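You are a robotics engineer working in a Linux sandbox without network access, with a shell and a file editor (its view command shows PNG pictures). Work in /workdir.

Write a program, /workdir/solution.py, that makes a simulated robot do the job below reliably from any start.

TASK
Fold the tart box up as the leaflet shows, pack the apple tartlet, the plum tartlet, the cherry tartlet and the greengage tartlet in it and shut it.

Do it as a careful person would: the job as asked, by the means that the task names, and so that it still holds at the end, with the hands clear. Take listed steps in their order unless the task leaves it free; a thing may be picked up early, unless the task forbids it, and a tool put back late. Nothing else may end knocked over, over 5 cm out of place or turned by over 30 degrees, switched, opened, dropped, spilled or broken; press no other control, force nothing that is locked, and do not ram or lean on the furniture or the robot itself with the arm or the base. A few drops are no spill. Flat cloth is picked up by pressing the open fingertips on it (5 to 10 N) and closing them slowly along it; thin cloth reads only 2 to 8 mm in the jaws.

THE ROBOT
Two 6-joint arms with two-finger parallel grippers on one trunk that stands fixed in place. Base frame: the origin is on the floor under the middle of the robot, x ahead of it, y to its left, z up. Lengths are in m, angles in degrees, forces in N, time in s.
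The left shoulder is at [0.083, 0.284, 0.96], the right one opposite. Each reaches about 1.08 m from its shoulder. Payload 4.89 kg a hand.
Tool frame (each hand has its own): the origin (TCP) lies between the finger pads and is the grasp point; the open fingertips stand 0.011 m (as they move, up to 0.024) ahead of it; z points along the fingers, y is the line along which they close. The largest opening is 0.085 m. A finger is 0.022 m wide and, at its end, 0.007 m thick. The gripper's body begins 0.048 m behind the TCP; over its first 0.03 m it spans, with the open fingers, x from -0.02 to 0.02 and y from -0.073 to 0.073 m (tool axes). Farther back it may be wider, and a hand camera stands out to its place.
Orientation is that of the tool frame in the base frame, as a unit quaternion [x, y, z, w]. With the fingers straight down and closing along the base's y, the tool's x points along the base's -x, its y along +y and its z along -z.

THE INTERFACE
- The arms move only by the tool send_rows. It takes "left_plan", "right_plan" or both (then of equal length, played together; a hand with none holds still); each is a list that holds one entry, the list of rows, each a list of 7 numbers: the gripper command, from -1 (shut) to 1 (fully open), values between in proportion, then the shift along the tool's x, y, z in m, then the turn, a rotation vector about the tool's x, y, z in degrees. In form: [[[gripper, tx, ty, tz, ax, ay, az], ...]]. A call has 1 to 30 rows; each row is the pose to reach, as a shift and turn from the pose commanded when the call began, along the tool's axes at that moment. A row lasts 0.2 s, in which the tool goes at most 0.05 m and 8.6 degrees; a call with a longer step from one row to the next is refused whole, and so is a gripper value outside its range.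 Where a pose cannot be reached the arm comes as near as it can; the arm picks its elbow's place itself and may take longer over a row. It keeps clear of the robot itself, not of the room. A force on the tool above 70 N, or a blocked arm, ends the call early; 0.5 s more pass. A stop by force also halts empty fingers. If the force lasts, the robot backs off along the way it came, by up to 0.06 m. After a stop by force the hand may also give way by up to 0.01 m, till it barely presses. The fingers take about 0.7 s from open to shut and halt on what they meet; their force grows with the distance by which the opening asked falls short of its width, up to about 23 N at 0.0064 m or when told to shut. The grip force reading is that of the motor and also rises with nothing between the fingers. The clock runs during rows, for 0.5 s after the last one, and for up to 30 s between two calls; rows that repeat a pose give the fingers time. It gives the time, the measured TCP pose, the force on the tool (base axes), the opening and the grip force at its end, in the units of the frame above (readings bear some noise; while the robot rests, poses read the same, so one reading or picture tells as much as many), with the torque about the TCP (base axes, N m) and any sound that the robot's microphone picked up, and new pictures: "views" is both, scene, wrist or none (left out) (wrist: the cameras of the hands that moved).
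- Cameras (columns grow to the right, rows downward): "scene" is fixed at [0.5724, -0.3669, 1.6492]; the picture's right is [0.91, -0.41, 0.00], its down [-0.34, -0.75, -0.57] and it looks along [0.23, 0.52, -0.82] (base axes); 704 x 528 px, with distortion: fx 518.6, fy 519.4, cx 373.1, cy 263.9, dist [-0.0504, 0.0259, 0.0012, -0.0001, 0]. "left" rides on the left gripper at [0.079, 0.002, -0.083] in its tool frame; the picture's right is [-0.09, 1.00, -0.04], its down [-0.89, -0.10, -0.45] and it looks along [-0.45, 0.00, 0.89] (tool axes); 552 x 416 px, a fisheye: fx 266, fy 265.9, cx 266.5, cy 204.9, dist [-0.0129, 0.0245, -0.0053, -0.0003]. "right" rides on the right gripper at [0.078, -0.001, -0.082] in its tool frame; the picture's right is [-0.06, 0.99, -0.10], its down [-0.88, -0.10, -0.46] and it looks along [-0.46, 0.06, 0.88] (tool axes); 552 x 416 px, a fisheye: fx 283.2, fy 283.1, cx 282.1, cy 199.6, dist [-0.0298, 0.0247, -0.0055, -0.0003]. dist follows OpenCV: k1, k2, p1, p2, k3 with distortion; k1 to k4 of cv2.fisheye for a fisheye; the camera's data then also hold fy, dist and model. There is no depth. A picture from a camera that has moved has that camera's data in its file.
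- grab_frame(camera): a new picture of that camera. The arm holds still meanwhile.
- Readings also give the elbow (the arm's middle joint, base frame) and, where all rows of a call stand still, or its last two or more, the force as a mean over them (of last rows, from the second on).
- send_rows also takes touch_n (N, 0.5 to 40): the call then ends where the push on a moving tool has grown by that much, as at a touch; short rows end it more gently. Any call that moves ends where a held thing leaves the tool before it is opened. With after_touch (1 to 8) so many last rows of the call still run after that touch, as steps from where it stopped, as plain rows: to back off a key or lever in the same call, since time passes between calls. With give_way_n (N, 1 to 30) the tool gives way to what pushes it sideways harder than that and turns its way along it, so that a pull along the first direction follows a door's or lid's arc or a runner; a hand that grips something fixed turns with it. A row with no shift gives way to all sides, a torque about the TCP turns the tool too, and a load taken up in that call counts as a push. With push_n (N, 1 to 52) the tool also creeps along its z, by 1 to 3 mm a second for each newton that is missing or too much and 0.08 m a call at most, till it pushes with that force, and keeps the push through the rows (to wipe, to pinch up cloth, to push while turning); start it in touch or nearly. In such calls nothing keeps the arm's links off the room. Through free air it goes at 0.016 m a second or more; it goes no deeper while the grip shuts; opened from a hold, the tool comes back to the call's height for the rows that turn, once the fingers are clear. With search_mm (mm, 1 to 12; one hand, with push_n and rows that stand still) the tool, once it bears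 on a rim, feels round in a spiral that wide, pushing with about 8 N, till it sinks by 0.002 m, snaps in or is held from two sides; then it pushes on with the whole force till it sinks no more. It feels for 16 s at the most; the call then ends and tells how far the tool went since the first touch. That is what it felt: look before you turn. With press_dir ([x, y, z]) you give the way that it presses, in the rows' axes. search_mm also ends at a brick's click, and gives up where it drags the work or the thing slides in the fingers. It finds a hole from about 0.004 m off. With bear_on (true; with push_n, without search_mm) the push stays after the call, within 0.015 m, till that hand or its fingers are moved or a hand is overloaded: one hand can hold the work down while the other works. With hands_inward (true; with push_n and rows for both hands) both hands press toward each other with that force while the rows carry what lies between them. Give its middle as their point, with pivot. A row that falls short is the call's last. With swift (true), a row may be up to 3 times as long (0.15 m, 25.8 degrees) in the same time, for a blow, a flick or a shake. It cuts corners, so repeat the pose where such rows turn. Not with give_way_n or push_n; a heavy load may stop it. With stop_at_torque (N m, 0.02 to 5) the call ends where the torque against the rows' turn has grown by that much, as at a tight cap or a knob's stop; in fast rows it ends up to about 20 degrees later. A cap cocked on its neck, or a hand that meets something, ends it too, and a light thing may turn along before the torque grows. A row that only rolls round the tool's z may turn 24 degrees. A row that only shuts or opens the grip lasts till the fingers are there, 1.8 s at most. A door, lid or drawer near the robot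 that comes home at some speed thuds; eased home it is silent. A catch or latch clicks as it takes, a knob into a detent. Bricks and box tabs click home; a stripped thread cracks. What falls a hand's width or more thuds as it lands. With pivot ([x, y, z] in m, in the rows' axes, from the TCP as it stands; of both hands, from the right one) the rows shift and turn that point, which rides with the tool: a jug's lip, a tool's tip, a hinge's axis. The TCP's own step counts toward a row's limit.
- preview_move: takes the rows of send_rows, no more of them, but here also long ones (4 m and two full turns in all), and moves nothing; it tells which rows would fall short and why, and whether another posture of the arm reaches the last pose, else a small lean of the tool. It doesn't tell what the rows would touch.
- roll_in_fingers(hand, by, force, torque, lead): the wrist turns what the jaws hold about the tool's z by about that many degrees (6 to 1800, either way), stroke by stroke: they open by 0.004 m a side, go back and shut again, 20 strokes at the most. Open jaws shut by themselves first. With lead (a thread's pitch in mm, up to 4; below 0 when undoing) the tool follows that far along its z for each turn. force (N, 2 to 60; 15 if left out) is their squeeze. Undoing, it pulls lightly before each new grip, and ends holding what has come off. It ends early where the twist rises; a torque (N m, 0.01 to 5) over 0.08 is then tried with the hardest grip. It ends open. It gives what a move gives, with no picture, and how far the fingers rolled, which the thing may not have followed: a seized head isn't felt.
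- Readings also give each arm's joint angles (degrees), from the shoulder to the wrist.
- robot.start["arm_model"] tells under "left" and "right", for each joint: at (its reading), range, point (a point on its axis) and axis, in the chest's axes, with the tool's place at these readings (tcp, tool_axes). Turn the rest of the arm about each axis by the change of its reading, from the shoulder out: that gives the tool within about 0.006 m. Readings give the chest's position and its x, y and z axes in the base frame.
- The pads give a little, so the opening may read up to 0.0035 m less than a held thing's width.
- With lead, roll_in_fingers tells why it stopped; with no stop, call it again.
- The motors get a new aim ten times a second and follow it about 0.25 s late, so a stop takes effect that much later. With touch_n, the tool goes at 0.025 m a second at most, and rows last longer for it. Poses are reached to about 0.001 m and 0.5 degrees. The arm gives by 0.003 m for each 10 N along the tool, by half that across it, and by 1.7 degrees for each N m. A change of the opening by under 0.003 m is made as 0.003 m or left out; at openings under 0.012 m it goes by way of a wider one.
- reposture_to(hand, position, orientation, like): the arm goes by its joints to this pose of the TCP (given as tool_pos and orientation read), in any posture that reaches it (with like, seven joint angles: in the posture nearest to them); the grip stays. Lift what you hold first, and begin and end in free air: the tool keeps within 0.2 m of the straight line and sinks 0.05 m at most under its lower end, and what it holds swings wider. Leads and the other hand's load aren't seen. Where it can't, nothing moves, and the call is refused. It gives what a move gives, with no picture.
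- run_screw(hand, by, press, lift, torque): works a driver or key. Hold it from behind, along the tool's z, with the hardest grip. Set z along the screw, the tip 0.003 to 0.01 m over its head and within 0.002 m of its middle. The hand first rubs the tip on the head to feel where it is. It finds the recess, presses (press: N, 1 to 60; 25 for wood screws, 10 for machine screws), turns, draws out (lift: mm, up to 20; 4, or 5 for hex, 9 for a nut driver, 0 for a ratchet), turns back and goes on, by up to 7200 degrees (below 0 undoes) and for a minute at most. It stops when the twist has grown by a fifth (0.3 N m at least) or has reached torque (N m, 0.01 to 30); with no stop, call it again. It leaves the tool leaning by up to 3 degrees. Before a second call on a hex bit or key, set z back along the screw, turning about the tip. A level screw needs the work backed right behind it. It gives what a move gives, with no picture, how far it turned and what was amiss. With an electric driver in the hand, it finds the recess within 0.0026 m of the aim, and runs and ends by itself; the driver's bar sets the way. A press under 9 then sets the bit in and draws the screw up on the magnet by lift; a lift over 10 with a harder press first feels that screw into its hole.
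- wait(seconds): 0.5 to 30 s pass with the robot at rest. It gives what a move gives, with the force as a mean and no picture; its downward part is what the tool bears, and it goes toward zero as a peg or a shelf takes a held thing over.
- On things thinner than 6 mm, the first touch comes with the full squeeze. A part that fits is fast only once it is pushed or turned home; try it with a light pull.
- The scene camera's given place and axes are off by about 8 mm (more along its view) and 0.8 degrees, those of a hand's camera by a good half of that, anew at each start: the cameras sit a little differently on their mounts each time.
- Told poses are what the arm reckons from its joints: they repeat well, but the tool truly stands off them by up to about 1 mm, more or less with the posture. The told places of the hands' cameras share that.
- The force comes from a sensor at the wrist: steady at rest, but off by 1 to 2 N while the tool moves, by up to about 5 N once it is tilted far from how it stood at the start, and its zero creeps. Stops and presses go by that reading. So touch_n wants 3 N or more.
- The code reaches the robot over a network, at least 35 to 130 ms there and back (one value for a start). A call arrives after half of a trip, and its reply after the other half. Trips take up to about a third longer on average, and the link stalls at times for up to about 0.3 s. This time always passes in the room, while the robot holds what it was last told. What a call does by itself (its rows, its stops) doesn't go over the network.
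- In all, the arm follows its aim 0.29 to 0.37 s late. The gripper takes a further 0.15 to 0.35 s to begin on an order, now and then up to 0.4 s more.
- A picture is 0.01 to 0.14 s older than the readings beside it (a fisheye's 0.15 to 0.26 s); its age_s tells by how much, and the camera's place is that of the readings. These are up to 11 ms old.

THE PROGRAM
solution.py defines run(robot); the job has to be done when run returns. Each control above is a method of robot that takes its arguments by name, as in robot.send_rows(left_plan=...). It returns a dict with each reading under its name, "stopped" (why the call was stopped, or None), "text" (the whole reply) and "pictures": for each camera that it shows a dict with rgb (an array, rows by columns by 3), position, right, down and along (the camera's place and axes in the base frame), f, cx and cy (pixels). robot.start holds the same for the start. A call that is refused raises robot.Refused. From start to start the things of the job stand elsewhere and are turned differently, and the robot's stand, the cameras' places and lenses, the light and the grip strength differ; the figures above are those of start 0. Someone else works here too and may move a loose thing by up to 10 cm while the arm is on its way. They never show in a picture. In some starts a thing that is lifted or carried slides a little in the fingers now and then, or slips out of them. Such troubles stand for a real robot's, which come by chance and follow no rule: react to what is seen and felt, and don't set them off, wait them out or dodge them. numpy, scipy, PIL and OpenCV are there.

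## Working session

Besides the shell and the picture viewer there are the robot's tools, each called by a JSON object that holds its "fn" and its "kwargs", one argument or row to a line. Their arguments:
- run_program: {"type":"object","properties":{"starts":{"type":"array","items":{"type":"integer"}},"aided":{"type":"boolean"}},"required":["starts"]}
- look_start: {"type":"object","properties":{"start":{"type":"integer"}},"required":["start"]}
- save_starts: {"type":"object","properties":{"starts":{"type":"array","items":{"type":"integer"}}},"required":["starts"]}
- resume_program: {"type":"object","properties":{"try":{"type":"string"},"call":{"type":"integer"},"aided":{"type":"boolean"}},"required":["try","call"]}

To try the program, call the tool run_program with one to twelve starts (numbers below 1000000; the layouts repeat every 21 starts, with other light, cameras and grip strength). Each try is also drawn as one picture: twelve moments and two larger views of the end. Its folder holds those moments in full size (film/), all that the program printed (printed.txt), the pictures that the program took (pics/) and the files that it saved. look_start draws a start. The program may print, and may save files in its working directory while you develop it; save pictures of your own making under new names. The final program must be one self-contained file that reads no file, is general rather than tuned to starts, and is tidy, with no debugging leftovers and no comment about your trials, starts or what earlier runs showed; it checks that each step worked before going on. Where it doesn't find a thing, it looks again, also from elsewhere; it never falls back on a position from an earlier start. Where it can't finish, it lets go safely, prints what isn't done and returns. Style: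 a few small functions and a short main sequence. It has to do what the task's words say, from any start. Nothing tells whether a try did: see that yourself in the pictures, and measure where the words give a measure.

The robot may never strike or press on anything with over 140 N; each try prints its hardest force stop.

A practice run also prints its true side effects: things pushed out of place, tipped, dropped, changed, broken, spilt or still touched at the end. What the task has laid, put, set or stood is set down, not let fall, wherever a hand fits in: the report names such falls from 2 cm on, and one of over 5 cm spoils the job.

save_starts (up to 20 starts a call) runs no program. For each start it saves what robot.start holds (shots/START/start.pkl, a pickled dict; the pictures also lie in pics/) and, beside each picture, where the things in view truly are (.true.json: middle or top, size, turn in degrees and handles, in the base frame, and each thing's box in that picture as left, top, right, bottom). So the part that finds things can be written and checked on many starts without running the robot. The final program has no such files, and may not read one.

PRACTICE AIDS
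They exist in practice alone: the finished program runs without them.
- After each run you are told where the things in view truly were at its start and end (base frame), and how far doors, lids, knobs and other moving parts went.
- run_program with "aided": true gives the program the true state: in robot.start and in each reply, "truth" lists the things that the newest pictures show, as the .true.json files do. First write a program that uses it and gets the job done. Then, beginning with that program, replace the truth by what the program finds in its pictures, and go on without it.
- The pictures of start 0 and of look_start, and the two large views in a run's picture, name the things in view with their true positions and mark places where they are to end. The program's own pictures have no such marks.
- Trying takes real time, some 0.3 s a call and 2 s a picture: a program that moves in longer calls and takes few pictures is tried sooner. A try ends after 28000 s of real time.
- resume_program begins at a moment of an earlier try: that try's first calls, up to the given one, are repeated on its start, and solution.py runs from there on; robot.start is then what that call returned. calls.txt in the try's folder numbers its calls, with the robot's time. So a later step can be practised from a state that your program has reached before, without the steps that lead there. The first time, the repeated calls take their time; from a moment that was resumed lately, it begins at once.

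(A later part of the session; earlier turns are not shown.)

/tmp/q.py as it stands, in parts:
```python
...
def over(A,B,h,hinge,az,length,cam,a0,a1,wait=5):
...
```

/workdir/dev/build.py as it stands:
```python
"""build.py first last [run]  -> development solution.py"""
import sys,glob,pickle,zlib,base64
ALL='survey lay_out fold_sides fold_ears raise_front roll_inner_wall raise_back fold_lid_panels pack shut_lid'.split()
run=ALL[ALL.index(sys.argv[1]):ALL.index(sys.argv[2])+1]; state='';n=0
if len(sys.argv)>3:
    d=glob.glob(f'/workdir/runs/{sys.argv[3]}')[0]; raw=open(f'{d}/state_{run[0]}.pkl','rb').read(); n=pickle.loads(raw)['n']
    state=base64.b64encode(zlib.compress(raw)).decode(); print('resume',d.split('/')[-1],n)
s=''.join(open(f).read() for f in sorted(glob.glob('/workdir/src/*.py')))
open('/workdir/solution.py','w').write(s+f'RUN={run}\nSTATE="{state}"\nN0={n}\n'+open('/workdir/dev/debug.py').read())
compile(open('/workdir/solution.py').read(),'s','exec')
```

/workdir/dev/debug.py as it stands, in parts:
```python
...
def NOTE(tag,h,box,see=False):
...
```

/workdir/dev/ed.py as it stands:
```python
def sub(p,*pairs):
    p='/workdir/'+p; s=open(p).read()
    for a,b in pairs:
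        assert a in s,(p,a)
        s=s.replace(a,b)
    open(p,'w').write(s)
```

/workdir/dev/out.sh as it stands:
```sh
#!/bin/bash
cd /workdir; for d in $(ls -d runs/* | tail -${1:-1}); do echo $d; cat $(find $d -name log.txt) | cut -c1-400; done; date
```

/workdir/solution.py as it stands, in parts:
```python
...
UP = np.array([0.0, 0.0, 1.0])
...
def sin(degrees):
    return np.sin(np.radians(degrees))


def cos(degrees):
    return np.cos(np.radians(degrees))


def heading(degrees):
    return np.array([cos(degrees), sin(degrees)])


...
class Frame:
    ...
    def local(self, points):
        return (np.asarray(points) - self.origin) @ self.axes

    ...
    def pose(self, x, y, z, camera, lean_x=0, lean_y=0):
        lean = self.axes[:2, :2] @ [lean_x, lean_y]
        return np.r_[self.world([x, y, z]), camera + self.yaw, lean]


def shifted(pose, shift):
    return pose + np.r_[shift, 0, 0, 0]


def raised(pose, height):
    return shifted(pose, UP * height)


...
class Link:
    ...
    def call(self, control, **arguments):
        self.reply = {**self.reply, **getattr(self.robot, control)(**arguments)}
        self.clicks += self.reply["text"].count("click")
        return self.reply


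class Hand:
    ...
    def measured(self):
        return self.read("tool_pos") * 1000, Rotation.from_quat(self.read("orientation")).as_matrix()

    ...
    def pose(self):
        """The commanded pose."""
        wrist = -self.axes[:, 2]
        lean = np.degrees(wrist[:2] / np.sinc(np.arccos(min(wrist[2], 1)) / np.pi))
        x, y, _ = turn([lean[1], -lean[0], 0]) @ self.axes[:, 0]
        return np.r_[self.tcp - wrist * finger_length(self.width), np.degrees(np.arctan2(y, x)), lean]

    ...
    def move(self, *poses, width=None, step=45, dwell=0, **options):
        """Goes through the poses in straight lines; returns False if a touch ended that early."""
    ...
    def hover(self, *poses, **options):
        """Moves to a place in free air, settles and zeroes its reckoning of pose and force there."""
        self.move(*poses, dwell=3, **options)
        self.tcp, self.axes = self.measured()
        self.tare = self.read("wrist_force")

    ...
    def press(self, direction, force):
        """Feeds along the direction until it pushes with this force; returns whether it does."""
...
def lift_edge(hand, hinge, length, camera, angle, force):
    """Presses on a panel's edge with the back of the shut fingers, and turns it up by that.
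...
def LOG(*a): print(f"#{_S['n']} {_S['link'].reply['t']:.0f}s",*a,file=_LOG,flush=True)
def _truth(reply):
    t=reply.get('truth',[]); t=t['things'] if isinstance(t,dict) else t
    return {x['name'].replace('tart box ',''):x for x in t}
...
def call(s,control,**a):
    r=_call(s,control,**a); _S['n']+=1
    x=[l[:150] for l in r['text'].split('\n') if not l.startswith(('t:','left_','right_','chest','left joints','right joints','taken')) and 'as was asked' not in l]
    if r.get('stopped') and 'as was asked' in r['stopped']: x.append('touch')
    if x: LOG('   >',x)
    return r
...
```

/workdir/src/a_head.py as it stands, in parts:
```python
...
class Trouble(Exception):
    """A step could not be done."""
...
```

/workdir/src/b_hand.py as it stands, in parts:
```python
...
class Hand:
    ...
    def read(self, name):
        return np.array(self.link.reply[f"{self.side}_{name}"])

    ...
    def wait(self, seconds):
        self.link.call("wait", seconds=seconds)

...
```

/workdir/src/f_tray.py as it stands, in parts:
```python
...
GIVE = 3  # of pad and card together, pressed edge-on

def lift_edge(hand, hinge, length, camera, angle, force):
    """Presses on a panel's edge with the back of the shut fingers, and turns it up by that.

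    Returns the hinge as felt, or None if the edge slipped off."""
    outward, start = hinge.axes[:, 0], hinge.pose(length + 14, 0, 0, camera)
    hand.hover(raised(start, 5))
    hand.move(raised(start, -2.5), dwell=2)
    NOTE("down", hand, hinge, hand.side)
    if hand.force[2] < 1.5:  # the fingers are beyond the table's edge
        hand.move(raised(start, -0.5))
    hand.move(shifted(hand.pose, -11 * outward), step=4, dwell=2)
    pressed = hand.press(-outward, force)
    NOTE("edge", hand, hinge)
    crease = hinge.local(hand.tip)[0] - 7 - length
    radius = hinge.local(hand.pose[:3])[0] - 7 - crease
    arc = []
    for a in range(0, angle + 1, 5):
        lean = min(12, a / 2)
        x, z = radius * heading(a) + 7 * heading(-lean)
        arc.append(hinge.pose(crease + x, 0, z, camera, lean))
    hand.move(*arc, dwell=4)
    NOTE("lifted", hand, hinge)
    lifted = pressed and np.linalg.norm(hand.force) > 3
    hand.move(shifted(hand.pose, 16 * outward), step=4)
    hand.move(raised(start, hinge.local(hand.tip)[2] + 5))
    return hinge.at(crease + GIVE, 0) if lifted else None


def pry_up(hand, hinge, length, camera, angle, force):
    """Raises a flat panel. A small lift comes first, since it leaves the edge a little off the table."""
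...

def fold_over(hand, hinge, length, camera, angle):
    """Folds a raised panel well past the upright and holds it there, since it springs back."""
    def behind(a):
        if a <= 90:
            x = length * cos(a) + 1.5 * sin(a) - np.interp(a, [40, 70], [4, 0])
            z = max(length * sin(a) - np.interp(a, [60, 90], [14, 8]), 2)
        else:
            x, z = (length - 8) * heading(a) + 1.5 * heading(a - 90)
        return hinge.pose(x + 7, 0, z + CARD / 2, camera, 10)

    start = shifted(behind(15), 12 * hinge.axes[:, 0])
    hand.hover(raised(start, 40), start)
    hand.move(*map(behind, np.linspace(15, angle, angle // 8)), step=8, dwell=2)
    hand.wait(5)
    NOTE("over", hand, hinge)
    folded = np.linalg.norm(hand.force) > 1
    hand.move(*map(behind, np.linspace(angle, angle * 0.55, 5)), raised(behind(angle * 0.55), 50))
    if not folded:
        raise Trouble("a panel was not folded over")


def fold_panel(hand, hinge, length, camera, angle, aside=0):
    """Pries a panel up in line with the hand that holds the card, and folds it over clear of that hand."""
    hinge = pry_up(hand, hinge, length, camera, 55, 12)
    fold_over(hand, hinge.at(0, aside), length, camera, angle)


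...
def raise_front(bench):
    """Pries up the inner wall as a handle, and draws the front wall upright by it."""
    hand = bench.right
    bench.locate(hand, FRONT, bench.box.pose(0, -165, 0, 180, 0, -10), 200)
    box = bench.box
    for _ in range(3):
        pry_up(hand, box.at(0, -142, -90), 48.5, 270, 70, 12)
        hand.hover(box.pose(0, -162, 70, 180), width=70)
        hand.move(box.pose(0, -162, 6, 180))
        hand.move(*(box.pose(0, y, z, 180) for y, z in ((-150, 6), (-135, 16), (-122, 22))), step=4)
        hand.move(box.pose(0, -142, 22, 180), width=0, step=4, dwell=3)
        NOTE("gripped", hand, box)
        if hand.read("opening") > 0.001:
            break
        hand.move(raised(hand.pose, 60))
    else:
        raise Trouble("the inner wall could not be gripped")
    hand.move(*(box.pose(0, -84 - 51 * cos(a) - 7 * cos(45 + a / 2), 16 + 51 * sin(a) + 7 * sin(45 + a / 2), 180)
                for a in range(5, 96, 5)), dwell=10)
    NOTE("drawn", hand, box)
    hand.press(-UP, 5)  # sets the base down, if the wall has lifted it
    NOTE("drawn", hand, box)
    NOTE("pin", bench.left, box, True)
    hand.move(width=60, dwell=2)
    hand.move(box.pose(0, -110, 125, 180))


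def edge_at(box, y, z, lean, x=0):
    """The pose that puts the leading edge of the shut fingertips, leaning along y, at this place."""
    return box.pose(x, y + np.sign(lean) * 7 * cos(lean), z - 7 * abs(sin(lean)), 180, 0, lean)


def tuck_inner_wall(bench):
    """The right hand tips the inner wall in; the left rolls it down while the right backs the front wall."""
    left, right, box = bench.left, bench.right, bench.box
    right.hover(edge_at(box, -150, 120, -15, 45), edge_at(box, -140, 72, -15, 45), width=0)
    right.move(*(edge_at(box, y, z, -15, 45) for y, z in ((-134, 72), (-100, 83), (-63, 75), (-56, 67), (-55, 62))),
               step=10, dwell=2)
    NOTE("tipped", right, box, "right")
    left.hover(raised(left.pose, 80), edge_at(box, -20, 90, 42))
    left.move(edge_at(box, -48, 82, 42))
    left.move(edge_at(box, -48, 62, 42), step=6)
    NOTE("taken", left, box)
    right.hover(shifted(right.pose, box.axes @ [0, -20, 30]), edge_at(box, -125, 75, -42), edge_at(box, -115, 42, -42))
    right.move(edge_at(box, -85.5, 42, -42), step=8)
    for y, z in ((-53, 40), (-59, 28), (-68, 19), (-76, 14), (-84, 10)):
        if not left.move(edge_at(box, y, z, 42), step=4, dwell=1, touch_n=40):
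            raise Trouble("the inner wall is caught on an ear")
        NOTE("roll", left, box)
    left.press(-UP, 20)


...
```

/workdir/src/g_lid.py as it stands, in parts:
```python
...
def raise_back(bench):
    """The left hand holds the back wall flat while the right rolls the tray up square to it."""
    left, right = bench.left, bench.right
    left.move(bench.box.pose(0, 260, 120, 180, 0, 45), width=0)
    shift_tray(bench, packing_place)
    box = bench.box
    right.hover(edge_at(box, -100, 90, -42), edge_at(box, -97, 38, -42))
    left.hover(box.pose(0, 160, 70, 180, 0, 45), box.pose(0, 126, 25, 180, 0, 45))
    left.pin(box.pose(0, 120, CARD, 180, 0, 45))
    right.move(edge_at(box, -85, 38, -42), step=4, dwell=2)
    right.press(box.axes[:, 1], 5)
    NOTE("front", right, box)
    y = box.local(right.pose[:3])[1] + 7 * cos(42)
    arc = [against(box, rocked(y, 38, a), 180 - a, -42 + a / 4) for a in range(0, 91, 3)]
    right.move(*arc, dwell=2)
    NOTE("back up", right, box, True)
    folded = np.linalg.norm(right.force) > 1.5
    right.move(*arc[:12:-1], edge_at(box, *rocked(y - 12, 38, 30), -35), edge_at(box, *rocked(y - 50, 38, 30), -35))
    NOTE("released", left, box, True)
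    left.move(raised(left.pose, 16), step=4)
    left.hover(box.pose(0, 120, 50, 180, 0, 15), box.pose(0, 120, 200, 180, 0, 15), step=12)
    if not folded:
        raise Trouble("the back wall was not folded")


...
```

```bash
cd /workdir && dev/out.sh | grep -E " (down|edge|lifted|over|locate|flap|FAILED|done) " | cut -c1-200
```

```text
#44 130s down l cmd [65.   0.  -2.5] meas [65.5 -0.1 -0.1] F [-0.2  0.1  4.8] w 0.0 true [-1.   0.6  0.1] -0.3 tilt 0 
#46 134s edge l cmd [51.4 -0.  -2.5] meas [54.7 -0.4  0.1] F [10.3 -1.1  2. ] w 0.0 
#47 136s lifted l cmd [51.2  0.   3.8] meas [54.1  0.   4.4] F [10.1 -2.6 -1.7] w 0.0 
#52 141s down l cmd [65.   0.  -2.5] meas [64.6 -0.   0.3] F [-0.2  0.7  4.5] w 0.0 true [-1.5  0.8  0.1] -0.1 tilt 0 
#54 145s edge l cmd [50.1 -0.  -2.5] meas [54.  -0.3  0.1] F [10.5 -0.1  1.9] w 0.0 
#55 149s lifted l cmd [29.8  0.  37.1] meas [29.3 -0.3 36.9] F [ 0.5  1.3 -0.5] w 0.0 
#60 154s down l cmd [65.   0.  -2.5] meas [65.2  0.2  0. ] F [1.2 0.3 5.8] w 0.0 true [-2.2  0.8  0.1] 0.2 tilt 0 
#63 159s edge l cmd [49.2 -0.  -2.5] meas [53.4  0.7  0.2] F [12.5 -0.6  4.4] w 0.0 
#64 161s lifted l cmd [49.   0.   3.8] meas [53.2  0.9  4.4] F [10.2 -0.4 -1.4] w 0.0 
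#69 167s down l cmd [65.   0.  -2.5] meas [65.9 -0.5  0.1] F [-1.4  1.7  4.8] w 0.0 true [-2.3  1.   0.1] 0.2 tilt 0 
#73 173s edge l cmd [46.6 -0.  -2.5] meas [52.3 -0.1  0.2] F [15.  -1.4  2.7] w 0.0 
#74 177s lifted l cmd [27.1  0.  35.7] meas [27.6 -0.6 35.8] F [-0.4  0.8 -2. ] w 0.0 
#79 182s down l cmd [65.   0.  -2.5] meas [65.3 -0.3  0.2] F [-1.4  0.   6.1] w 0.0 true [-3.5  1.   0.1] 0.7 tilt 0 
#82 187s edge l cmd [48.4  0.  -2.5] meas [52.4  0.   0.2] F [10.5 -0.8  4. ] w 0.0 
#83 189s lifted l cmd [48.2 -0.   3.8] meas [51.4  0.1  4.4] F [11.7 -2.6 -1.5] w 0.0 
#88 195s down l cmd [65.   0.  -2.5] meas [65.6 -0.3  0.1] F [0.8 1.1 5.7] w 0.0 true [-3.6  1.   0.1] 0.8 tilt 0 
#91 199s edge l cmd [45.4 -0.  -2.5] meas [51.1  0.   0.2] F [16.1 -0.9  2.7] w 0.0 
#92 203s lifted l cmd [26.   0.  35.7] meas [26.2  0.  35.1] F [ 0.3  1.6 -0.5] w 0.0 
#97 209s down l cmd [65.   0.  -2.5] meas [65.3  0.1  0.2] F [-0.9  0.4  3.8] w 0.0 true [-4.6  0.9  0.1] 1.2 tilt 0 
#100 214s edge l cmd [47.4  0.  -2.5] meas [51.6 -0.2  0.1] F [11.1 -0.9  1.7] w 0.0 
#101 216s lifted l cmd [47.2 -0.   3.8] meas [50.9  0.1  4.9] F [10.5 -1.2 -1.9] w 0.0 
#106 221s down l cmd [65.   0.  -2.5] meas [65.1 -0.5 -0. ] F [-1.2  1.6  5.2] w 0.0 true [-4.4  0.9  0.1] 1.2 tilt 0 
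#111 228s edge l cmd [41.2  0.  -2.5] meas [49.1  0.9  0. ] F [20.1  1.1  1.2] w 0.0 
#112 232s lifted l cmd [22.7  0.  33.8] meas [27.8  0.7 40. ] F [12.1  1.   9.2] w 0.0 
#117 249s over l cmd [-32.6  -0.   18.3] meas [-30.1  -0.5  23.3] F [ 3.5 -0.4  9.2] w 0.0 
#122 257s down l cmd [65.  -0.  -2.5] meas [64.9 -0.1 -1.9] F [-0.6 -0.8 -0.1] w 0.0 true [-6.4  0.9  0.1] 2.0 tilt 0 RBE=-11 RFE=-11 RS=85
#124 260s edge l cmd [54.  -0.  -0.5] meas [58.3  0.1 -0.6] F [13.4 -1.5  2. ] w 0.0 
#125 262s lifted l cmd [53.8 -0.   3.8] meas [58.2 -0.1  2.5] F [10.6 -2.1 -1.6] w 0.0 
#130 268s down l cmd [65.  -0.  -2.5] meas [64.8 -0.1 -3.1] F [-0.1  0.1  0.6] w 0.0 true [-2.5  0.4  0.1] 1.2 tilt 0 RBE=-11 RFE=-11 RS=85
#132 270s edge l cmd [54.  -0.  -0.5] meas [58.8 -0.5 -1.7] F [11.4  0.3  0.7] w 0.0 
#133 274s lifted l cmd [34.1  0.  36.4] meas [34.4 -0.1 36.5] F [-0.4  1.1 -0.6] w 0.0 
#138 280s down l cmd [65.  -0.  -2.5] meas [65.  -0.3 -1.9] F [-0.3 -0.1  0.5] w 0.0 true [-2.   0.4  0.1] 1.0 tilt 0 RBE=-11 RFE=-11 RS=85
#140 283s edge l cmd [54.  -0.  -0.5] meas [57.9 -0.1 -0.6] F [11.5  1.1  2.9] w 0.0 
#141 285s lifted l cmd [53.8  0.   3.8] meas [57.8 -0.1  3. ] F [ 9.8  0.5 -1.4] w 0.0 
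#146 291s down l cmd [65.  -0.  -2.5] meas [65.1 -0.1 -1.8] F [ 0.3 -0.3 -0.7] w 0.0 true [-1.9  0.2  0.1] 1.0 tilt 0 RBE=-11 RFE=-11 RS=85
#149 295s edge l cmd [52.6 -0.  -0.5] meas [57.6  0.1 -0.8] F [13.9 -1.4  2.1] w 0.0 
#150 299s lifted l cmd [32.8 -0.  36.2] meas [33.2  0.3 36.7] F [ 0.4  0.6 -0.5] w 0.0 
#155 305s down l cmd [65.  -0.  -2.5] meas [65.3  1.  -2.8] F [0.3 0.5 0.6] w 0.0 true [-1.4  0.2  0.1] 0.8 tilt 0 RBE=-11 RFE=-11 RS=85
#157 308s edge l cmd [54.  -0.  -0.5] meas [57.6  0.5 -0.8] F [10.1  0.4  2.8] w 0.0 
#158 310s lifted l cmd [53.8 -0.   3.8] meas [57.2  0.4  2.4] F [ 9.1  1.1 -1.3] w 0.0 
#163 315s down l cmd [65.  -0.  -2.5] meas [64.8 -0.2 -2.8] F [-0.2  1.3  0.4] w 0.0 true [-1.4  0.3  0.1] 0.8 tilt 0 RBE=-11 RFE=-11 RS=85
#167 321s edge l cmd [50.2 -0.  -0.5] meas [56.  -0.2 -0.8] F [17.3  0.7  2.9] w 0.0 
#168 325s lifted l cmd [30.8 -0.  35.6] meas [34.7  0.  39.9] F [14.6 -0.6 11.7] w 0.0 
#173 340s over l cmd [-32.6   0.   18.3] meas [-32.4   0.3  21.8] F [ 5.4 -0.5  8.3] w 0.0 
#175 343s == done fold_sides true [ 0.2 -0.   0.1] 0.1 tilt 0 LBE=-21 LFE=-21 LS=88 RBE=-11 RFE=-11 RS=85
#176 345s locate [691.9 104.  741.4] 6.6 moved [ 1.4 -0.8] 0.5 share 1.0 true [-1.2  0.7  0.1] -0.3 tilt 0 LBE=-21 LFE=-21 LS=88 RBE=-11 RFE=-11 RS=85
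#190 391s locate [691.  103.5 741.4] 5.5 moved [-1.  -0.4] -1.1 share 1.0 true [-0.9  0.8  0.1] -0.3 tilt 0 LBE=86 LFE=-21 LS=88 RBE=87 RFE=-11 RS=85
#206 441s == done fold_ears true [0.5 1.7 0.1] -0.1 tilt 0 LBE=86 LFE=84 LS=88 RBE=87 RFE=85 RS=85
#207 445s locate [691.8 104.5 741.4] 5.5 moved [0.9 1. ] 0.0 share 1.0 true [-0.4  0.7  0.1] -0.2 tilt 0 LBE=86 LFE=84 LS=88 RBE=87 RFE=85 RS=85
#211 449s down r cmd [62.5 -0.  -2.5] meas [62.5  0.6  1.3] F [0.4 0.3 7.9] w 0.0 true [-0.4  0.7  0.1] -0.2 tilt 0 LBE=86 LFE=84 LS=88 RBE=87 RFE=85 RS=85
#213 453s edge r cmd [49.2  0.  -2.5] meas [53.   1.   1.4] F [10.4 -0.6  7.2] w 0.0 
#214 455s lifted r cmd [49.   0.   3.6] meas [52.8  0.9  3.9] F [8.7 0.5 0.6] w 0.0 
#219 460s down r cmd [62.5 -0.  -2.5] meas [62.4  0.4  1.5] F [ 1.3 -2.   7.7] w 0.0 true [-0.5  0.9  0.1] -0.2 tilt 0 LBE=86 LFE=84 LS=88 RBE=87 RFE=85 RS=85
#221 463s edge r cmd [48.7  0.  -2.5] meas [52.8  1.6  1.5] F [10.7 -0.2  9.8] w 0.0 
#222 468s lifted r cmd [19.3 -0.  40.3] meas [22.8  1.4 45.2] F [ 8.8 -1.2 10.3] w 0.0 
#238 496s == done raise_front true [0.1 0.7 0.1] -0.1 tilt 0 FW=51 LBE=86 LFE=84 LS=86 RBE=87 RFE=85 RS=84 WT=24
#293 592s FAILED roll_inner_wall Trouble('the tabs do not click home') 
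```

```bash
cd /workdir && sed -n '/done raise_front/,$p' runs/064_start3/log.txt | cut -c1-200; echo; sed -n '/done raise_front/,/done roll/p' runs/061_start3/log.txt | cut -c1-200
cat > dev/prytest.py <<'E'

def prytest(b):
    hand=b.left; hinge=b.box.at(79,-10,0); length=51; camera=90; outward=hinge.axes[:,0]
    def say(a):
        F=hand.force@hinge.axes; w=-hand.measured()[1][:,2]@hinge.axes
        N=_truth(b.link.call('grab_frame',camera='left')); rs=N.get('right side',{}).get('now',0); t=hinge.local(hand.tip)
        LOG(a,'meas',t,'lean',round(np.degrees(w[0]),1),'F',F,'RS',rs,'off',round(t[2]+7*w[0]-(1.5+51*sin(rs)-1.5*cos(rs)),1),'T',round(F[0]*sin(rs)-F[2]*cos(rs),1))
    for force,rate in TESTS:
        start=hinge.pose(length+12,0,0,camera)
        hand.hover(raised(start,30),width=0)
        lift_edge(hand,hinge,length,camera,5,12)
        hand.hover(raised(start,5))
        hand.move(raised(start,-2.5),dwell=2); say('down')
        hand.move(shifted(hand.pose,-10*outward),step=4,dwell=2); say('in')
        hand.press(-outward,force); t0=hinge.local(hand.tip)
        say(('TEST',force,rate))
        crease=t0[0]-7-length; radius=hinge.local(hand.pose[:3])[0]-7-crease
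        def at(a,out=0):
            lean=min(24*rate,a*rate); x,z=(radius+out)*heading(a)+7*heading(-lean)
            return hinge.pose(crease+x,0,z,camera,lean)
        for a in range(0,31,3):
            hand.move(at(a),dwell=2); say(a)
            if np.linalg.norm(hand.force)<3: break
        hand.move(shifted(hand.pose,20*outward+20*UP))
        hand.move(hinge.pose(38,0,45,camera)); hand.move(hinge.pose(38,0,2,camera),step=8,dwell=5); hand.move(hinge.pose(38,0,30,camera)); say('flattened')
E
python dev/build.py fold_sides fold_sides 061_start3 && sed -i "s/^RUN=.*/RUN=['prytest']/" solution.py && cat dev/prytest.py >> solution.py && echo "TESTS=[(13,0.5),(13,1.5)]" >> solution.py
```

```text
#238 496s == done raise_front true [0.1 0.7 0.1] -0.1 tilt 0 FW=51 LBE=86 LFE=84 LS=86 RBE=87 RFE=85 RS=84 WT=24
#241 502s tipped r cmd [ 45.  -61.8  60.2] meas [ 45.  -61.5  63. ] F [-0.2 -1.5  5.1] w 0.0 true [0.  0.6 0.1] 0.1 tilt 0 FW=91 IW=9 LBE=86 LFE=97 LS=85 RBE=87 RFE=98 RS=84 WT=64
#244 509s taken l cmd [  0.  -42.8  57.3] meas [  0.  -42.1  58.8] F [0.4 0.4 3.1] w 0.0 
#247 516s roll l cmd [  0.  -47.8  35.3] meas [  0.2 -46.6  36.6] F [0.1 0.3 4.8] w 0.0 
#248 518s roll l cmd [ -0.  -53.8  23.3] meas [  0.1 -52.5  24.4] F [1.4 2.3 3.6] w 0.0 
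#249 520s roll l cmd [  0.  -62.8  14.3] meas [  0.2 -61.7  14.8] F [0.3 3.5 3.1] w 0.0 
#250 522s roll l cmd [ -0.  -70.8   9.3] meas [  1.3 -65.5  13.5] F [ 0.2 14.1 11.3] w 0.0 
#251 523s roll l cmd [  0.  -78.8   5.3] meas [  1.7 -74.9   8.3] F [ 0.8 10.6  6.8] w 0.0 
#255 531s pinned l cmd [  0.  -75.1  -3. ] meas [  1.7 -73.    6.3] F [ 1.1  6.5 20.4] w 0.0 
#259 536s latch r cmd [-48.  -82.   47.4] meas [-47.1 -82.5  57. ] F [-4.  -3.4 19.6] w 0.0 
#262 541s latch r cmd [-48.  -82.   37.1] meas [-46.9 -82.4  56.7] F [-7.1 -6.8 39.3] w 0.0 
#265 545s latch r cmd [-48.  -82.   28.8] meas [-46.3 -82.3  56.5] F [-11.5  -8.6  56.1] w 0.0 
#268 552s pinned l cmd [  0.  -75.6  -3. ] meas [  2. -73.   6.] F [ 2.   6.3 21.4] w 0.0 
#272 557s latch r cmd [-48.  -82.   47.2] meas [-47.3 -82.3  56.8] F [-4.5 -2.8 19.5] w 0.0 
#275 562s latch r cmd [-48.  -82.   37.1] meas [-46.6 -82.3  56.5] F [-7.9 -4.4 39.6] w 0.0 
#278 566s latch r cmd [-48.  -82.   28.8] meas [-46.2 -82.3  56.3] F [-11.6  -6.7  55.8] w 0.0 
#281 572s pinned l cmd [  0.  -75.8  -3. ] meas [  1.7 -73.    6.1] F [ 2.2  6.1 20.8] w 0.0 
#285 578s latch r cmd [-48.  -82.   47.2] meas [-48.  -82.2  56.8] F [-4.5 -3.5 19.7] w 0.0 
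#288 582s latch r cmd [-48. -82.  37.] meas [-47.1 -82.7  56.5] F [-7.2 -6.7 39.8] w 0.0 
#290 585s latch r cmd [-48.  -82.   29.6] meas [-47.  -82.4  56.4] F [-10.9  -8.4  54.1] w 0.0 
#293 592s FAILED roll_inner_wall Trouble('the tabs do not click home') 
#294 592s true [ 2.2 -7.8  0.1] -0.5 tilt 0 FW=89 IW=104 LBE=86 LFE=90 LS=89 RBE=87 RS=88 WT=71
#295 592s true [ 2.3 -7.8  0.1] -0.5 tilt 0 FW=89 IW=104 LBE=86 LFE=90 LS=89 RBE=87 RS=88 WT=71
#296 592s true [ 2.3 -7.8  0.1] -0.5 tilt 0 FW=89 IW=104 LBE=86 LFE=90 LS=89 RBE=87 RS=88 WT=71

#142 381s == done raise_front true [-0.2  1.1  0.1] -0.0 tilt 0 FW=51 IW=17 LBE=86 LFE=84 LS=86 RBE=87 RFE=86 RS=85 WT=2
#145 387s tipped r cmd [ 45.  -61.8  60.2] meas [ 45.2 -61.6  63.8] F [-1.4 -2.1  6.8] w 0.0 true [-0.2  1.1  0.1] -0.0 tilt 0 FW=91 IW=54 LBE=86 LFE=94 LS=85 RBE=87 RFE=93 RS=84 WT=27
#148 394s taken l cmd [  0.  -42.8  57.3] meas [ -0.3 -43.   58.4] F [ 1.3 -0.   2.6] w 0.0 
#151 401s roll l cmd [  0.  -47.8  35.3] meas [  0.1 -47.8  36.1] F [0.5 0.9 2.8] w 0.0 
#152 403s roll l cmd [  0.  -53.8  23.3] meas [ -0.2 -53.5  24.1] F [-0.8  1.7  2.6] w 0.0 
#153 405s roll l cmd [ -0.  -62.8  14.3] meas [ -0.  -62.6  14.9] F [-0.1  3.3  2.7] w 0.0 
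#154 406s roll l cmd [  0.  -70.8   9.3] meas [  0.3 -69.8  10.1] F [-0.3  4.5  3.2] w 0.0 
#155 408s roll l cmd [  0.  -78.8   5.3] meas [  0.3 -76.5   7.9] F [1.  8.8 5. ] w 0.0 
#159 415s pinned l cmd [  0.  -73.6  -2.2] meas [  0.8 -73.    6.2] F [-1.4  3.1 19.3] w 0.0 
#163 420s    > ['heard: click, click']
#164 422s latch r cmd [-48.  -82.   46.4] meas [-47.8 -81.6  55.5] F [-5.5 -2.5 20.4] w 0.0 
#168 427s latch r cmd [-48.  -82.   35.8] meas [-47.6 -81.6  55.2] F [-8.4 -4.1 40.1] w 0.0 
#170 430s latch r cmd [-48.  -82.   28.4] meas [-47.5 -81.4  54.9] F [-13.1  -3.6  54.4] w 0.0 
#175 439s == done roll_inner_wall true [ 0.8 -3.1  0.1] -0.2 tilt 0 FW=89 IW=91 LBE=86 LFE=90 LS=89 RBE=86 RS=89 WT=88
resume 061_start3 40
```

{"fn": "resume_program", "kwargs": {
  "try": "061_start3",
  "call": 40,
  "aided": true
}}

```text
start 3: the program ran to its end; ended at 194 s after 65 calls; force stops 0; side effects: tart box is still touched; picture: runs/065_start3/film.png
truly, at the start (base frame, m): tart box middle [0.806, -0.045, 0.743], turned 47.0 degrees; apple tartlet middle [0.753, -0.342, 0.765], turned -92.0 degrees; tart box inside top [0.805, -0.044, 0.745], turned 47.0 degrees; plum tartlet middle [0.718, -0.234, 0.765], turned 122.0 degrees; cherry tartlet middle [0.643, -0.266, 0.765], turned -14.0 degrees; greengage tartlet middle [0.664, -0.351, 0.765], turned 101.0 degrees; tart box left lid wing middle [0.583, 0.036, 0.743], turned to 0.0 degrees (shut 90.0, open 0.0); tart box left back ear middle [0.655, -0.046, 0.743], turned to 0.0 degrees (shut 90.0, open 0.0); tart box lid middle [0.65, 0.102, 0.743], turned to -0.0 degrees (shut 90.0, open 0.0); tart box lid flap middle [0.578, 0.171, 0.743], turned to -0.0 degrees (shut 90.0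, open 0.0); pastry board middle [0.705, -0.286, 0.748], turned -166.0 degrees; tart box back wall middle [0.726, 0.031, 0.743], turned to -0.0 degrees (shut 90.0, open 0.0); tart box left side middle [0.734, -0.121, 0.743], turned to -0.0 degrees (shut 90.0, open 0.0); tart box right lid wing middle [0.712, 0.173, 0.743], turned to 0.0 degrees (shut 90.0, open 0.0); tart box right back ear middle [0.798, 0.106, 0.743], turned to 0.0 degrees (shut 90.0, open 0.0); tart box right side middle [0.878, 0.031, 0.743], turned to -0.0 degrees (shut 90.0, open 0.0)
truly, at the end (base frame, m): tart box middle [0.687, 0.105, 0.743], turned 7.0 degrees; apple tartlet middle [0.753, -0.342, 0.765], turned -92.0 degrees; tart box inside top [0.687, 0.107, 0.745], turned 7.0 degrees; greengage tartlet middle [0.664, -0.351, 0.765], turned 101.0 degrees; tart box right side middle [0.791, 0.118, 0.743], turned to 0.0 degrees (shut 90.0, open 0.0); tart box front wall middle [0.7, -0.004, 0.743], turned to 0.1 degrees (shut 90.0, open 0.0); tart box wall top middle [0.703, -0.032, 0.743], turned to -0.1 degrees (shut 90.0, open 0.0); tart box inner wall middle [0.707, -0.061, 0.743], turned to -0.0 degrees (shut 90.0, open 0.0); tart box right front ear middle [0.804, 0.008, 0.743], turned to 0.0 degrees (shut 90.0, open 0.0); tart box left front ear middle [0.596, -0.016, 0.743], turned to 0.1 degrees (shut 90.0, open 0.0); tart box left side middle [0.583, 0.093, 0.743], turned to 0.0 degrees (shut 90.0, open 0.0); tart box right back ear middle [0.778, 0.226, 0.743], turned to 0.0 degrees (shut 90.0, open 0.0); tart box back wall middle [0.674, 0.214, 0.743], turned to 0.0 degrees (shut 90.0, open 0.0); tart box left back ear middle [0.57, 0.202, 0.743], turned to 0.0 degrees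 (shut 90.0, open 0.0); tart box right lid wing middle [0.755, 0.332, 0.743], turned to 0.1 degrees (shut 90.0, open 0.0); tart box lid middle [0.662, 0.318, 0.743], turned to -0.0 degrees (shut 90.0, open 0.0)
truly, parts that move: tart box left lid wing turns from 90 (shut) to 0 (open) degrees: 0 at the start, 0 to 0 on the way, 0 at the end; tart box left back ear turns from 90 (shut) to 0 (open) degrees: 0 at the start, 0 to 0 on the way, 0 at the end; tart box lid turns from 90 (shut) to 0 (open) degrees: -0 at the start, -0 to -0 on the way, -0 at the end; tart box lid flap turns from 90 (shut) to 0 (open) degrees: -0 at the start, -0 to -0 on the way, -0 at the end; tart box back wall turns from 90 (shut) to 0 (open) degrees: -0 at the start, -0 to -0 on the way, 0 at the end; tart box left side turns from 90 (shut) to 0 (open) degrees: -0 at the start, -0 to -0 on the way, 0 at the end; tart box right lid wing turns from 90 (shut) to 0 (open) degrees: 0 at the start, 0 to 0.1 on the way, 0.1 at the end; tart box right back ear turns from 90 (shut) to 0 (open) degrees: 0 at the start, 0 to 0 on the way, 0 at the end
```

```bash
cd /workdir && dev/out.sh | cut -c1-140
```

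```text
runs/065_start3
#44 131s down l cmd [65.   0.  -2.5] meas [65.4 -0.2  0.2] F [-0.9  1.6  4. ] w 0.0 true [-1.   0.6  0.1] -0.3 tilt 0 
#47 136s edge l cmd [49.7 -0.  -2.5] meas [54.1  0.5  0.3] F [12.1  0.4  2.3] w 0.0 
#48 138s lifted l cmd [49.5 -0.   3.8] meas [53.2  1.2  4.6] F [10.2  0.2 -1.3] w 0.0 
#53 143s down meas [63.5  0.3  0.2] lean 0.1 F [0.3 0.3 3.3] RS 1.0 off -0.7 T -3.3
#55 145s in meas [54.4  0.3  0.2] lean 0.0 F [3.1 0.9 2.3] RS 0.9 off -0.6 T -2.3
#57 147s ('TEST', 13, 0.5) meas [53.4  0.5  0.2] lean -0.6 F [11.7 -0.5  0.4] RS 0.9 off -0.7 T -0.2
#59 148s 0 meas [53.3  0.2  1.2] lean -0.4 F [11.8 -1.2 -1.3] RS 2.0 off -0.6 T 1.7
#61 150s 3 meas [52.9  0.5  4. ] lean 0.9 F [10.6 -0.7 -1.4] RS 5.3 off -0.6 T 2.4
#63 151s 6 meas [52.8  0.9  5.6] lean 2.4 F [10.7 -1.8 -2.5] RS 7.1 off -0.4 T 3.8
#65 152s 9 meas [52.3  1.2  8.1] lean 4.2 F [ 9.5  0.7 -1.7] RS 9.0 off 0.6 T 3.2
#67 154s 12 meas [48.2  0.2  9.8] lean 6.3 F [-0.   0.7 -0.8] RS 0.0 off 10.6 T 0.8
#72 160s flattened meas [37.9  0.6 30. ] lean 0.4 F [-1.7 -0.5 -1.3] RS 0.0 off 30.1 T 1.3
#76 165s down l cmd [65.   0.  -2.5] meas [65.1 -0.2  0.2] F [-0.9 -0.   5.2] w 0.0 true [-2.7  1.   0.1] 0.4 tilt 0 
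#79 169s edge l cmd [49.   0.  -2.5] meas [53.1 -0.7  0.2] F [11.  -1.8  1.9] w 0.0 
#80 171s lifted l cmd [48.8  0.   3.8] meas [52.3 -0.7  4.8] F [11.2 -1.1 -1.1] w 0.0 
#85 177s down meas [63.2 -0.4 -0. ] lean -0.1 F [-1.4  0.2  5. ] RS 1.0 off -0.9 T -5.0
#87 179s in meas [54.2 -0.4  0.1] lean -0.2 F [ 2.  -0.   3.2] RS 1.0 off -0.8 T -3.2
#89 180s ('TEST', 13, 1.5) meas [52.6 -0.1  0.3] lean -0.8 F [12.1 -2.1  2. ] RS 1.0 off -0.7 T -1.8
#91 182s 0 meas [52.5  0.1  1. ] lean -0.6 F [11.1 -1.2 -1.9] RS 1.9 off -0.8 T 2.3
#93 183s 3 meas [52.   0.5  3.6] lean 3.7 F [11.2 -1.2 -2.2] RS 5.2 off -0.6 T 3.2
#95 185s 6 meas [51.8  0.7  4.9] lean 8.4 F [ 9.8 -1.4 -1.9] RS 7.1 off -0.4 T 3.1
#97 186s 9 meas [51.5  0.5  6.4] lean 12.8 F [ 9.3  1.9 -2.6] RS 8.5 off 0.4 T 3.9
#99 188s 12 meas [46.7 -0.4  7.5] lean 17.6 F [-0.6  1.2 -1.2] RS 0.0 off 9.7 T 1.2
#104 194s flattened meas [37.3  0.4 28.8] lean 0.2 F [ 0.1 -0.8 -1.7] RS 0.0 off 28.8 T 1.7
#105 194s == done prytest true [-3.4  0.9  0.1] 0.7 tilt 0 
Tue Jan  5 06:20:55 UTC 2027
```

```bash
cd /workdir && for d in runs/061_*; do echo $d $(grep 'done raise_front' $d/log.txt | grep -oE "(IW|WT|LS|RS)=-?[0-9]+"); sed -n '/done raise_front/,/done roll/p' $d/log.txt | grep -E "roll l cmd.*-7[08].8|click|pinned|done roll" | cut -c1-100; done 2>/dev/null | head -80
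```

```text
runs/061_start10 IW=23 LS=86 RS=85 WT=4
#107 287s roll l cmd [ -0.  -70.8   9.3] meas [  1.2 -68.3  10.6] F [1.7 5.4 4.2] w 0.0 
#108 289s roll l cmd [  0.  -78.8   5.3] meas [  0.9 -75.    7.3] F [-0.5  8.   5.3] w 0.0 
#112 296s pinned l cmd [  0. -76.  -2.] meas [  0.7 -73.    5.8] F [-1.4  5.  19.4] w 0.0 
#118 304s    > ['heard: click, click']
#128 319s == done roll_inner_wall true [ 0.4 -4.7  1.2] -0.2 tilt 0 FW=90 IW=87 LBE=87 LFE=90 LS=90 
runs/061_start11 IW=22 LS=86 RS=86 WT=3
#170 606s roll l cmd [  0.  -70.8   9.3] meas [  0.3 -68.7  11. ] F [0.4 5.  5.3] w 0.0 
#171 608s roll l cmd [  0.  -78.8   5.3] meas [  0.7 -75.8   7. ] F [-0.6  7.9  5.2] w 0.0 
#175 614s pinned l cmd [  0.  -74.5  -2.7] meas [  1.3 -73.    5.7] F [-1.4  4.4 17.5] w 0.0 
#179 620s    > ['heard: click, click']
#188 633s == done roll_inner_wall true [ 1.1 -3.9  0.2] -0.4 tilt 0 FW=89 IW=91 LBE=86 LFE=90 LS=89 
runs/061_start12 IW=15 LS=87 RS=85 WT=2
#109 292s roll l cmd [ -0.  -70.8   9.3] meas [  0.3 -68.5   9.8] F [1.  5.9 3.6] w 0.0 
#110 293s roll l cmd [  0.  -78.8   5.3] meas [  0.3 -75.3   6.7] F [0.  9.  5.5] w 0.0 
#114 300s pinned l cmd [ -0.  -75.6  -1.4] meas [  0.5 -73.    5.8] F [-2.7  4.9 19.4] w 0.0 
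#120 308s    > ['heard: click, click']
#129 322s == done roll_inner_wall true [ 0.1 -4.4  0.1] -0.1 tilt 0 FW=90 IW=87 LBE=86 LS=90 RBE=86 
runs/061_start14
runs/061_start17 IW=17 LS=88 RS=85 WT=2
#109 290s roll l cmd [  0.  -70.8   9.3] meas [  0.1 -68.7  10.5] F [0.2 6.1 3.3] w 0.0 
#110 291s roll l cmd [ -0.  -78.8   5.3] meas [  0.3 -75.6   7.8] F [ 0.3 10.   5.6] w 0.0 
#114 298s pinned l cmd [ -0.  -76.   -2.5] meas [  0.3 -73.    5.5] F [-2.6  8.5 19.4] w 0.0 
#122 308s    > ['heard: click, click']
#130 321s == done roll_inner_wall true [-1.1 -6.3 -0.5] -0.3 tilt 0 FW=89 IW=91 LBE=87 LS=89 RBE=86 
runs/061_start19 IW=18 LS=86 RS=84 WT=6
#109 281s roll l cmd [  0.  -70.8   9.3] meas [  0.  -68.7  10.1] F [-0.6  3.6  3.6] w 0.0 
#110 283s roll l cmd [  0.  -78.8   5.3] meas [ -0.2 -75.5   7.2] F [1.2 7.3 4.2] w 0.0 
#115 290s pinned l cmd [  0.  -75.5  -1.3] meas [  0.1 -73.    5.2] F [-1.6  5.  19.1] w 0.0 
#120 296s    > ['heard: click, click']
#131 312s == done roll_inner_wall true [-0.2 -3.6 -0.1] -0.0 tilt 0 FW=90 IW=87 LBE=85 LFE=90 LS=90 
runs/061_start20 IW=22 LS=86 RS=85
#107 282s roll l cmd [  0.  -70.8   9.3] meas [  0.4 -68.5  11.3] F [-0.2  5.8  4.7] w 0.0 
#108 284s roll l cmd [  0.  -78.8   5.3] meas [  0.7 -75.3   7.8] F [-0.3  9.   6.1] w 0.0 
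#112 291s pinned l cmd [  0.  -75.6  -2.7] meas [  0.8 -73.    5.8] F [-3.7  6.4 18.7] w 0.0 
#118 298s    > ['heard: click, click']
#127 312s == done roll_inner_wall true [ 0.5 -3.8  1.1] -0.1 tilt 0 FW=89 IW=89 LBE=86 LFE=90 LS=89 
runs/061_start3 IW=17 LS=86 RS=85 WT=2
#154 406s roll l cmd [  0.  -70.8   9.3] meas [  0.3 -69.8  10.1] F [-0.3  4.5  3.2] w 0.0 
#155 408s roll l cmd [  0.  -78.8   5.3] meas [  0.3 -76.5   7.9] F [1.  8.8 5. ] w 0.0 
#159 415s pinned l cmd [  0.  -73.6  -2.2] meas [  0.8 -73.    6.2] F [-1.4  3.1 19.3] w 0.0 
#163 420s    > ['heard: click, click']
#175 439s == done roll_inner_wall true [ 0.8 -3.1  0.1] -0.2 tilt 0 FW=89 IW=91 LBE=86 LFE=90 LS=89 
runs/061_start4 IW=18 LS=86 RS=84 WT=5
#114 297s roll l cmd [ -0.  -70.8   9.3] meas [  0.  -68.8  10.1] F [-0.6  3.   2.4] w 0.0 
#115 299s roll l cmd [ -0.  -78.8   5.3] meas [  0.3 -75.7   6.4] F [-0.3  6.1  3.8] w 0.0 
#119 305s pinned l cmd [ -0.  -74.   -2.5] meas [  1.3 -73.    5.7] F [-0.5  1.2 18.6] w 0.0 
#123 311s    > ['heard: click, click']
#135 328s == done roll_inner_wall true [ 1.3 -2.5 -0.6] -0.1 tilt 0 FW=89 IW=88 LBE=85 LS=90 RBE=86 
runs/061_start6 IW=18 LS=85 RS=85 WT=2
#160 431s roll l cmd [ -0.  -70.8   9.3] meas [  1.5 -68.5  10.7] F [0.3 4.3 1.9] w 0.0 
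#161 433s roll l cmd [ -0.  -78.8   5.3] meas [  1.2 -75.3   7.5] F [2.4 7.4 4.2] w 0.0 
#165 439s pinned l cmd [ -0.  -75.8  -2.6] meas [  1.7 -73.    5.4] F [-1.2  6.  18.3] w 0.0 
#172 448s    > ['heard: click, click']
#181 462s == done roll_inner_wall true [-0.  -5.  -0.3] -0.2 tilt 0 FW=89 IW=90 LBE=86 LFE=90 LS=89 
runs/061_start7 IW=17 LS=84 RS=84 WT=5
#112 294s roll l cmd [  0.  -70.8   9.3] meas [  0.9 -68.6  10.2] F [0.6 3.7 3.2] w 0.0 
#113 296s roll l cmd [ -0.  -78.8   5.3] meas [  1.3 -75.7   6.8] F [0.6 6.8 3.9] w 0.0 
#118 304s pinned l cmd [ -0.  -74.7  -3. ] meas [  1.6 -73.    5.7] F [ 0.6  2.1 19.7] w 0.0 
#122 309s    > ['heard: click, click']
#133 325s == done roll_inner_wall true [ 1.6 -2.8  0.1] 0.2 tilt 0 FW=89 IW=89 LBE=85 LFE=90 LS=89 R
runs/061_start9 IW=26 LS=85 RS=85 WT=3
#106 292s roll l cmd [  0.  -70.8   9.3] meas [  1.  -68.9  10.7] F [-0.6  5.6  4.8] w 0.0 
#107 294s roll l cmd [ -0.  -78.8   5.3] meas [  0.9 -75.7   7. ] F [1.3 7.1 4.8] w 0.0 
#111 300s pinned l cmd [ -0.  -75.8  -2.8] meas [  0.9 -73.    5.6] F [-2.6  4.9 20.7] w 0.0 
#116 307s    > ['heard: click, click']
#128 325s == done roll_inner_wall true [-0.1 -4.1 -0.6] 0.1 tilt 0 FW=89 IW=89 LBE=86 LFE=90 LS=90 R
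```

```bash
cd /workdir && python - <<'E'
s=open('src/f_tray.py').read()
a=s.index('def lift_edge'); b=s.index('def fold_over')
s=s[:a]+'''def pry_up(hand, hinge, length, camera, angle, bite):
    """Raises a flat panel by its edge, with the back of the shut fingers; returns the hinge as felt.

    Friction does the lifting, so the fingers feed in by the bite as the crease begins to resist."""
    outward, start = hinge.axes[:, 0], hinge.pose(length + 14, 0, 0, camera)
    for attempt in range(5):
        hand.hover(raised(start, 70), raised(start, 5), width=0)
        hand.move(raised(start, -2.5), dwell=2)
        NOTE("down", hand, hinge)
        if hand.force[2] < 1.5:  # the fingers are beyond the table's edge
            hand.move(raised(start, -0.5))
        hand.move(shifted(hand.pose, -11 * outward), step=4, dwell=2)
        pressed = hand.press(-outward, 12)
        NOTE("edge", hand, hinge)
        crease = hinge.local(hand.tip)[0] - 7 - length
        radius = hinge.local(hand.pose[:3])[0] - 7 - crease
        arc = []
        for a in range(0, angle + 1, 5):
            lean, feed = min(12, a / 2), np.interp(a, [-5, 10], [0, bite + 1.5 * attempt])
            x, z = (radius - feed) * heading(a) + 7 * heading(-lean)
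            arc.append(hinge.pose(crease + x, 0, z, camera, lean))
        hand.move(*arc, dwell=3)
        NOTE("lifted", hand, hinge)
        lifted = pressed and np.linalg.norm(hand.force) > 3
        hand.move(shifted(hand.pose, 30 * outward + 10 * UP))
        if lifted:
            return hinge.at(crease + GIVE, 0)
    raise Trouble("a panel slips off the fingers")


'''+s[b:]
s=s.replace("camera, 55, 12)","camera, 55, 4.5)").replace("270, 70, 12)","270, 70, 0)")
s=s.replace('NOTE("over", hand, hinge)','NOTE("over", hand, hinge, hand.side)')
a=s.index('def tuck_inner_wall')
s=s[:a]+'''def tip_inner_wall(bench):
    """The right hand tips the inner wall in over the ears, and the left takes it over."""
    left, right, box = bench.left, bench.right, bench.box
    right.hover(edge_at(box, -150, 120, -15, 45), edge_at(box, -140, 72, -15, 45), width=0)
    right.move(*(edge_at(box, y, z, -15, 45) for y, z in ((-134, 72), (-100, 83), (-63, 75), (-56, 67), (-55, 62))),
               step=10, dwell=2)
    NOTE("tipped", right, box, "right")
    left.hover(raised(left.pose, 80), edge_at(box, -20, 90, 42))
    left.move(edge_at(box, -48, 82, 42))
    left.move(edge_at(box, -48, 62, 42), step=6)
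    NOTE("taken", left, box)
    right.move(shifted(right.pose, box.axes @ [0, -20, 30]))


def seat_inner_wall(bench, path):
    """The right hand backs the front wall; the left rolls the inner wall down and holds its tabs over the slots."""
    left, right, box = bench.left, bench.right, bench.box
    right.hover(edge_at(box, -125, 75, -42), edge_at(box, -115, 42, -42))
    right.move(edge_at(box, -85.5, 42, -42), step=8)
    for y, z in path:
        if not left.move(edge_at(box, y, z, 42), step=4, dwell=1, touch_n=40):
            raise Trouble("the inner wall is caught on an ear")
        NOTE("roll", left, box)
    left.press(box.axes @ [0, -0.3, -0.95], 35)
    NOTE("seated", left, box, "left")
    right.move(edge_at(box, -105, 45, -42), step=5)
    right.hover(edge_at(box, -105, 80, -30, -48), box.pose(-48, -84, 80, 180, 0, -4))
    bench.box = box.at(0, box.local(left.tip)[1] + 70)


def press_tabs_home(hand, box):
    hand.move(box.pose(-48, -79, 58, 180, 0, -4), dwell=2)
    for force in (20, 40, 56):
        hand.press(-UP, force)
        NOTE("latch", hand, box)
    hand.wait(3)
    hand.move(box.pose(-48, -81, 80, 180, 0, -4), step=12)


def roll_inner_wall(bench):
    left, path = bench.left, [(-53, 40), (-59, 28), (-68, 19), (-76, 14), (-84, 10)]
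    tip_inner_wall(bench)
    for part in (path, path[-2:], path[-2:]):
        seat_inner_wall(bench, part)
        NOTE("pinned", left, bench.box, "left")
        press_tabs_home(bench.right, bench.box)
        if bench.link.clicks >= 2:
            left.move(edge_at(bench.box, -72, 15, 42), step=8)
            left.hover(edge_at(bench.box, -30, 30, 42), edge_at(bench.box, -20, 110, 42))
            return
    raise Trouble("the tabs do not click home")
'''
open('src/f_tray.py','w').write(s)
import sys; sys.path.insert(0,'dev')
from ed import sub
sub('src/g_lid.py',("    folded = np.linalg.norm(right.force) > 1.5\n","    folded = right.press(-UP, 5)\n"))
E
python dev/build.py roll_inner_wall fold_lid_panels 064_start3
```

```text
resume 064_start3 238
```

{"fn": "resume_program", "kwargs": {
  "try": "064_start3",
  "call": 238,
  "aided": true
}}

```text
start 3: the program ran to its end; ended at 806 s after 162 calls; force stops 0; side effects: none; picture: runs/066_start3/film.png
truly, at the start (base frame, m): tart box middle [0.806, -0.045, 0.743], turned 47.0 degrees; apple tartlet middle [0.753, -0.342, 0.765], turned -92.0 degrees; tart box inside top [0.805, -0.044, 0.745], turned 47.0 degrees; plum tartlet middle [0.718, -0.234, 0.765], turned 122.0 degrees; cherry tartlet middle [0.643, -0.266, 0.765], turned -14.0 degrees; greengage tartlet middle [0.664, -0.351, 0.765], turned 101.0 degrees; tart box left lid wing middle [0.583, 0.036, 0.743], turned to 0.0 degrees (shut 90.0, open 0.0); tart box left back ear middle [0.655, -0.046, 0.743], turned to 0.0 degrees (shut 90.0, open 0.0); tart box lid middle [0.65, 0.102, 0.743], turned to -0.0 degrees (shut 90.0, open 0.0); tart box lid flap middle [0.578, 0.171, 0.743], turned to -0.0 degrees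 (shut 90.0, open 0.0); pastry board middle [0.705, -0.286, 0.748], turned -166.0 degrees; tart box back wall middle [0.726, 0.031, 0.743], turned to -0.0 degrees (shut 90.0, open 0.0); tart box left side middle [0.734, -0.121, 0.743], turned to -0.0 degrees (shut 90.0, open 0.0); tart box right lid wing middle [0.712, 0.173, 0.743], turned to 0.0 degrees (shut 90.0, open 0.0); tart box right back ear middle [0.798, 0.106, 0.743], turned to 0.0 degrees (shut 90.0, open 0.0); tart box right side middle [0.878, 0.031, 0.743], turned to -0.0 degrees (shut 90.0, open 0.0)
truly, at the end (base frame, m): tart box middle [0.728, 0.079, 0.743], turned 4.0 degrees; apple tartlet middle [0.753, -0.342, 0.765], turned -92.0 degrees; tart box inside top [0.728, 0.08, 0.745], turned 4.0 degrees; plum tartlet middle [0.718, -0.234, 0.765], turned 122.0 degrees; cherry tartlet middle [0.643, -0.266, 0.765], turned -14.0 degrees; tart box wall top middle [0.734, -0.002, 0.794], turned to 92.0 degrees (shut 90.0, open 0.0); tart box front wall middle [0.734, -0.005, 0.769], turned to 89.5 degrees (shut 90.0, open 0.0); tart box inner wall middle [0.734, 0.002, 0.769], turned to 87.2 degrees (shut 90.0, open 0.0); tart box left front ear middle [0.684, -0.006, 0.769], turned to 89.6 degrees (shut 90.0, open 0.0); tart box right side middle [0.807, 0.084, 0.769], turned to 89.6 degrees (shut 90.0, open 0.0); tart box left side middle [0.649, 0.073, 0.769], turned to 89.6 degrees (shut 90.0, open 0.0); tart box lid flap middle [0.711, 0.324, 0.889], turned to 67.8 degrees (shut 90.0, open 0.0); tart box right back ear middle [0.773, 0.165, 0.769], turned to 86.3 degrees (shut 90.0, open 0.0); tart box left back ear middle [0.672, 0.158, 0.769], turned to 85.5 degrees (shut 90.0, open 0.0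); tart box back wall middle [0.721, 0.183, 0.759], turned to 37.1 degrees (shut 90.0, open 0.0); tart box lid middle [0.715, 0.266, 0.822], turned to -0.2 degrees (shut 90.0, open 0.0)
truly, parts that move: tart box left lid wing turns from 90 (shut) to 0 (open) degrees: 0 at the start, 0 to 151.8 on the way, 89.1 at the end; tart box left back ear turns from 90 (shut) to 0 (open) degrees: 0 at the start, -43.5 to 146.6 on the way, 85.5 at the end; tart box lid turns from 90 (shut) to 0 (open) degrees: -0 at the start, -0.3 to 0.6 on the way, -0.2 at the end; tart box lid flap turns from 90 (shut) to 0 (open) degrees: -0 at the start, -0 to 117.2 on the way, 67.8 at the end; tart box back wall turns from 90 (shut) to 0 (open) degrees: -0 at the start, -0.1 to 90.4 on the way, 37.1 at the end; tart box left side turns from 90 (shut) to 0 (open) degrees: -0 at the start, -0.2 to 150.5 on the way, 89.6 at the end; tart box right lid wing turns from 90 (shut) to 0 (open) degrees: 0 at the start, 0 to 150.6 on the way, 88.3 at the end; tart box right back ear turns from 90 (shut) to 0 (open) degrees: 0 at the start, -26 to 149 on the way, 86.3 at the end
```

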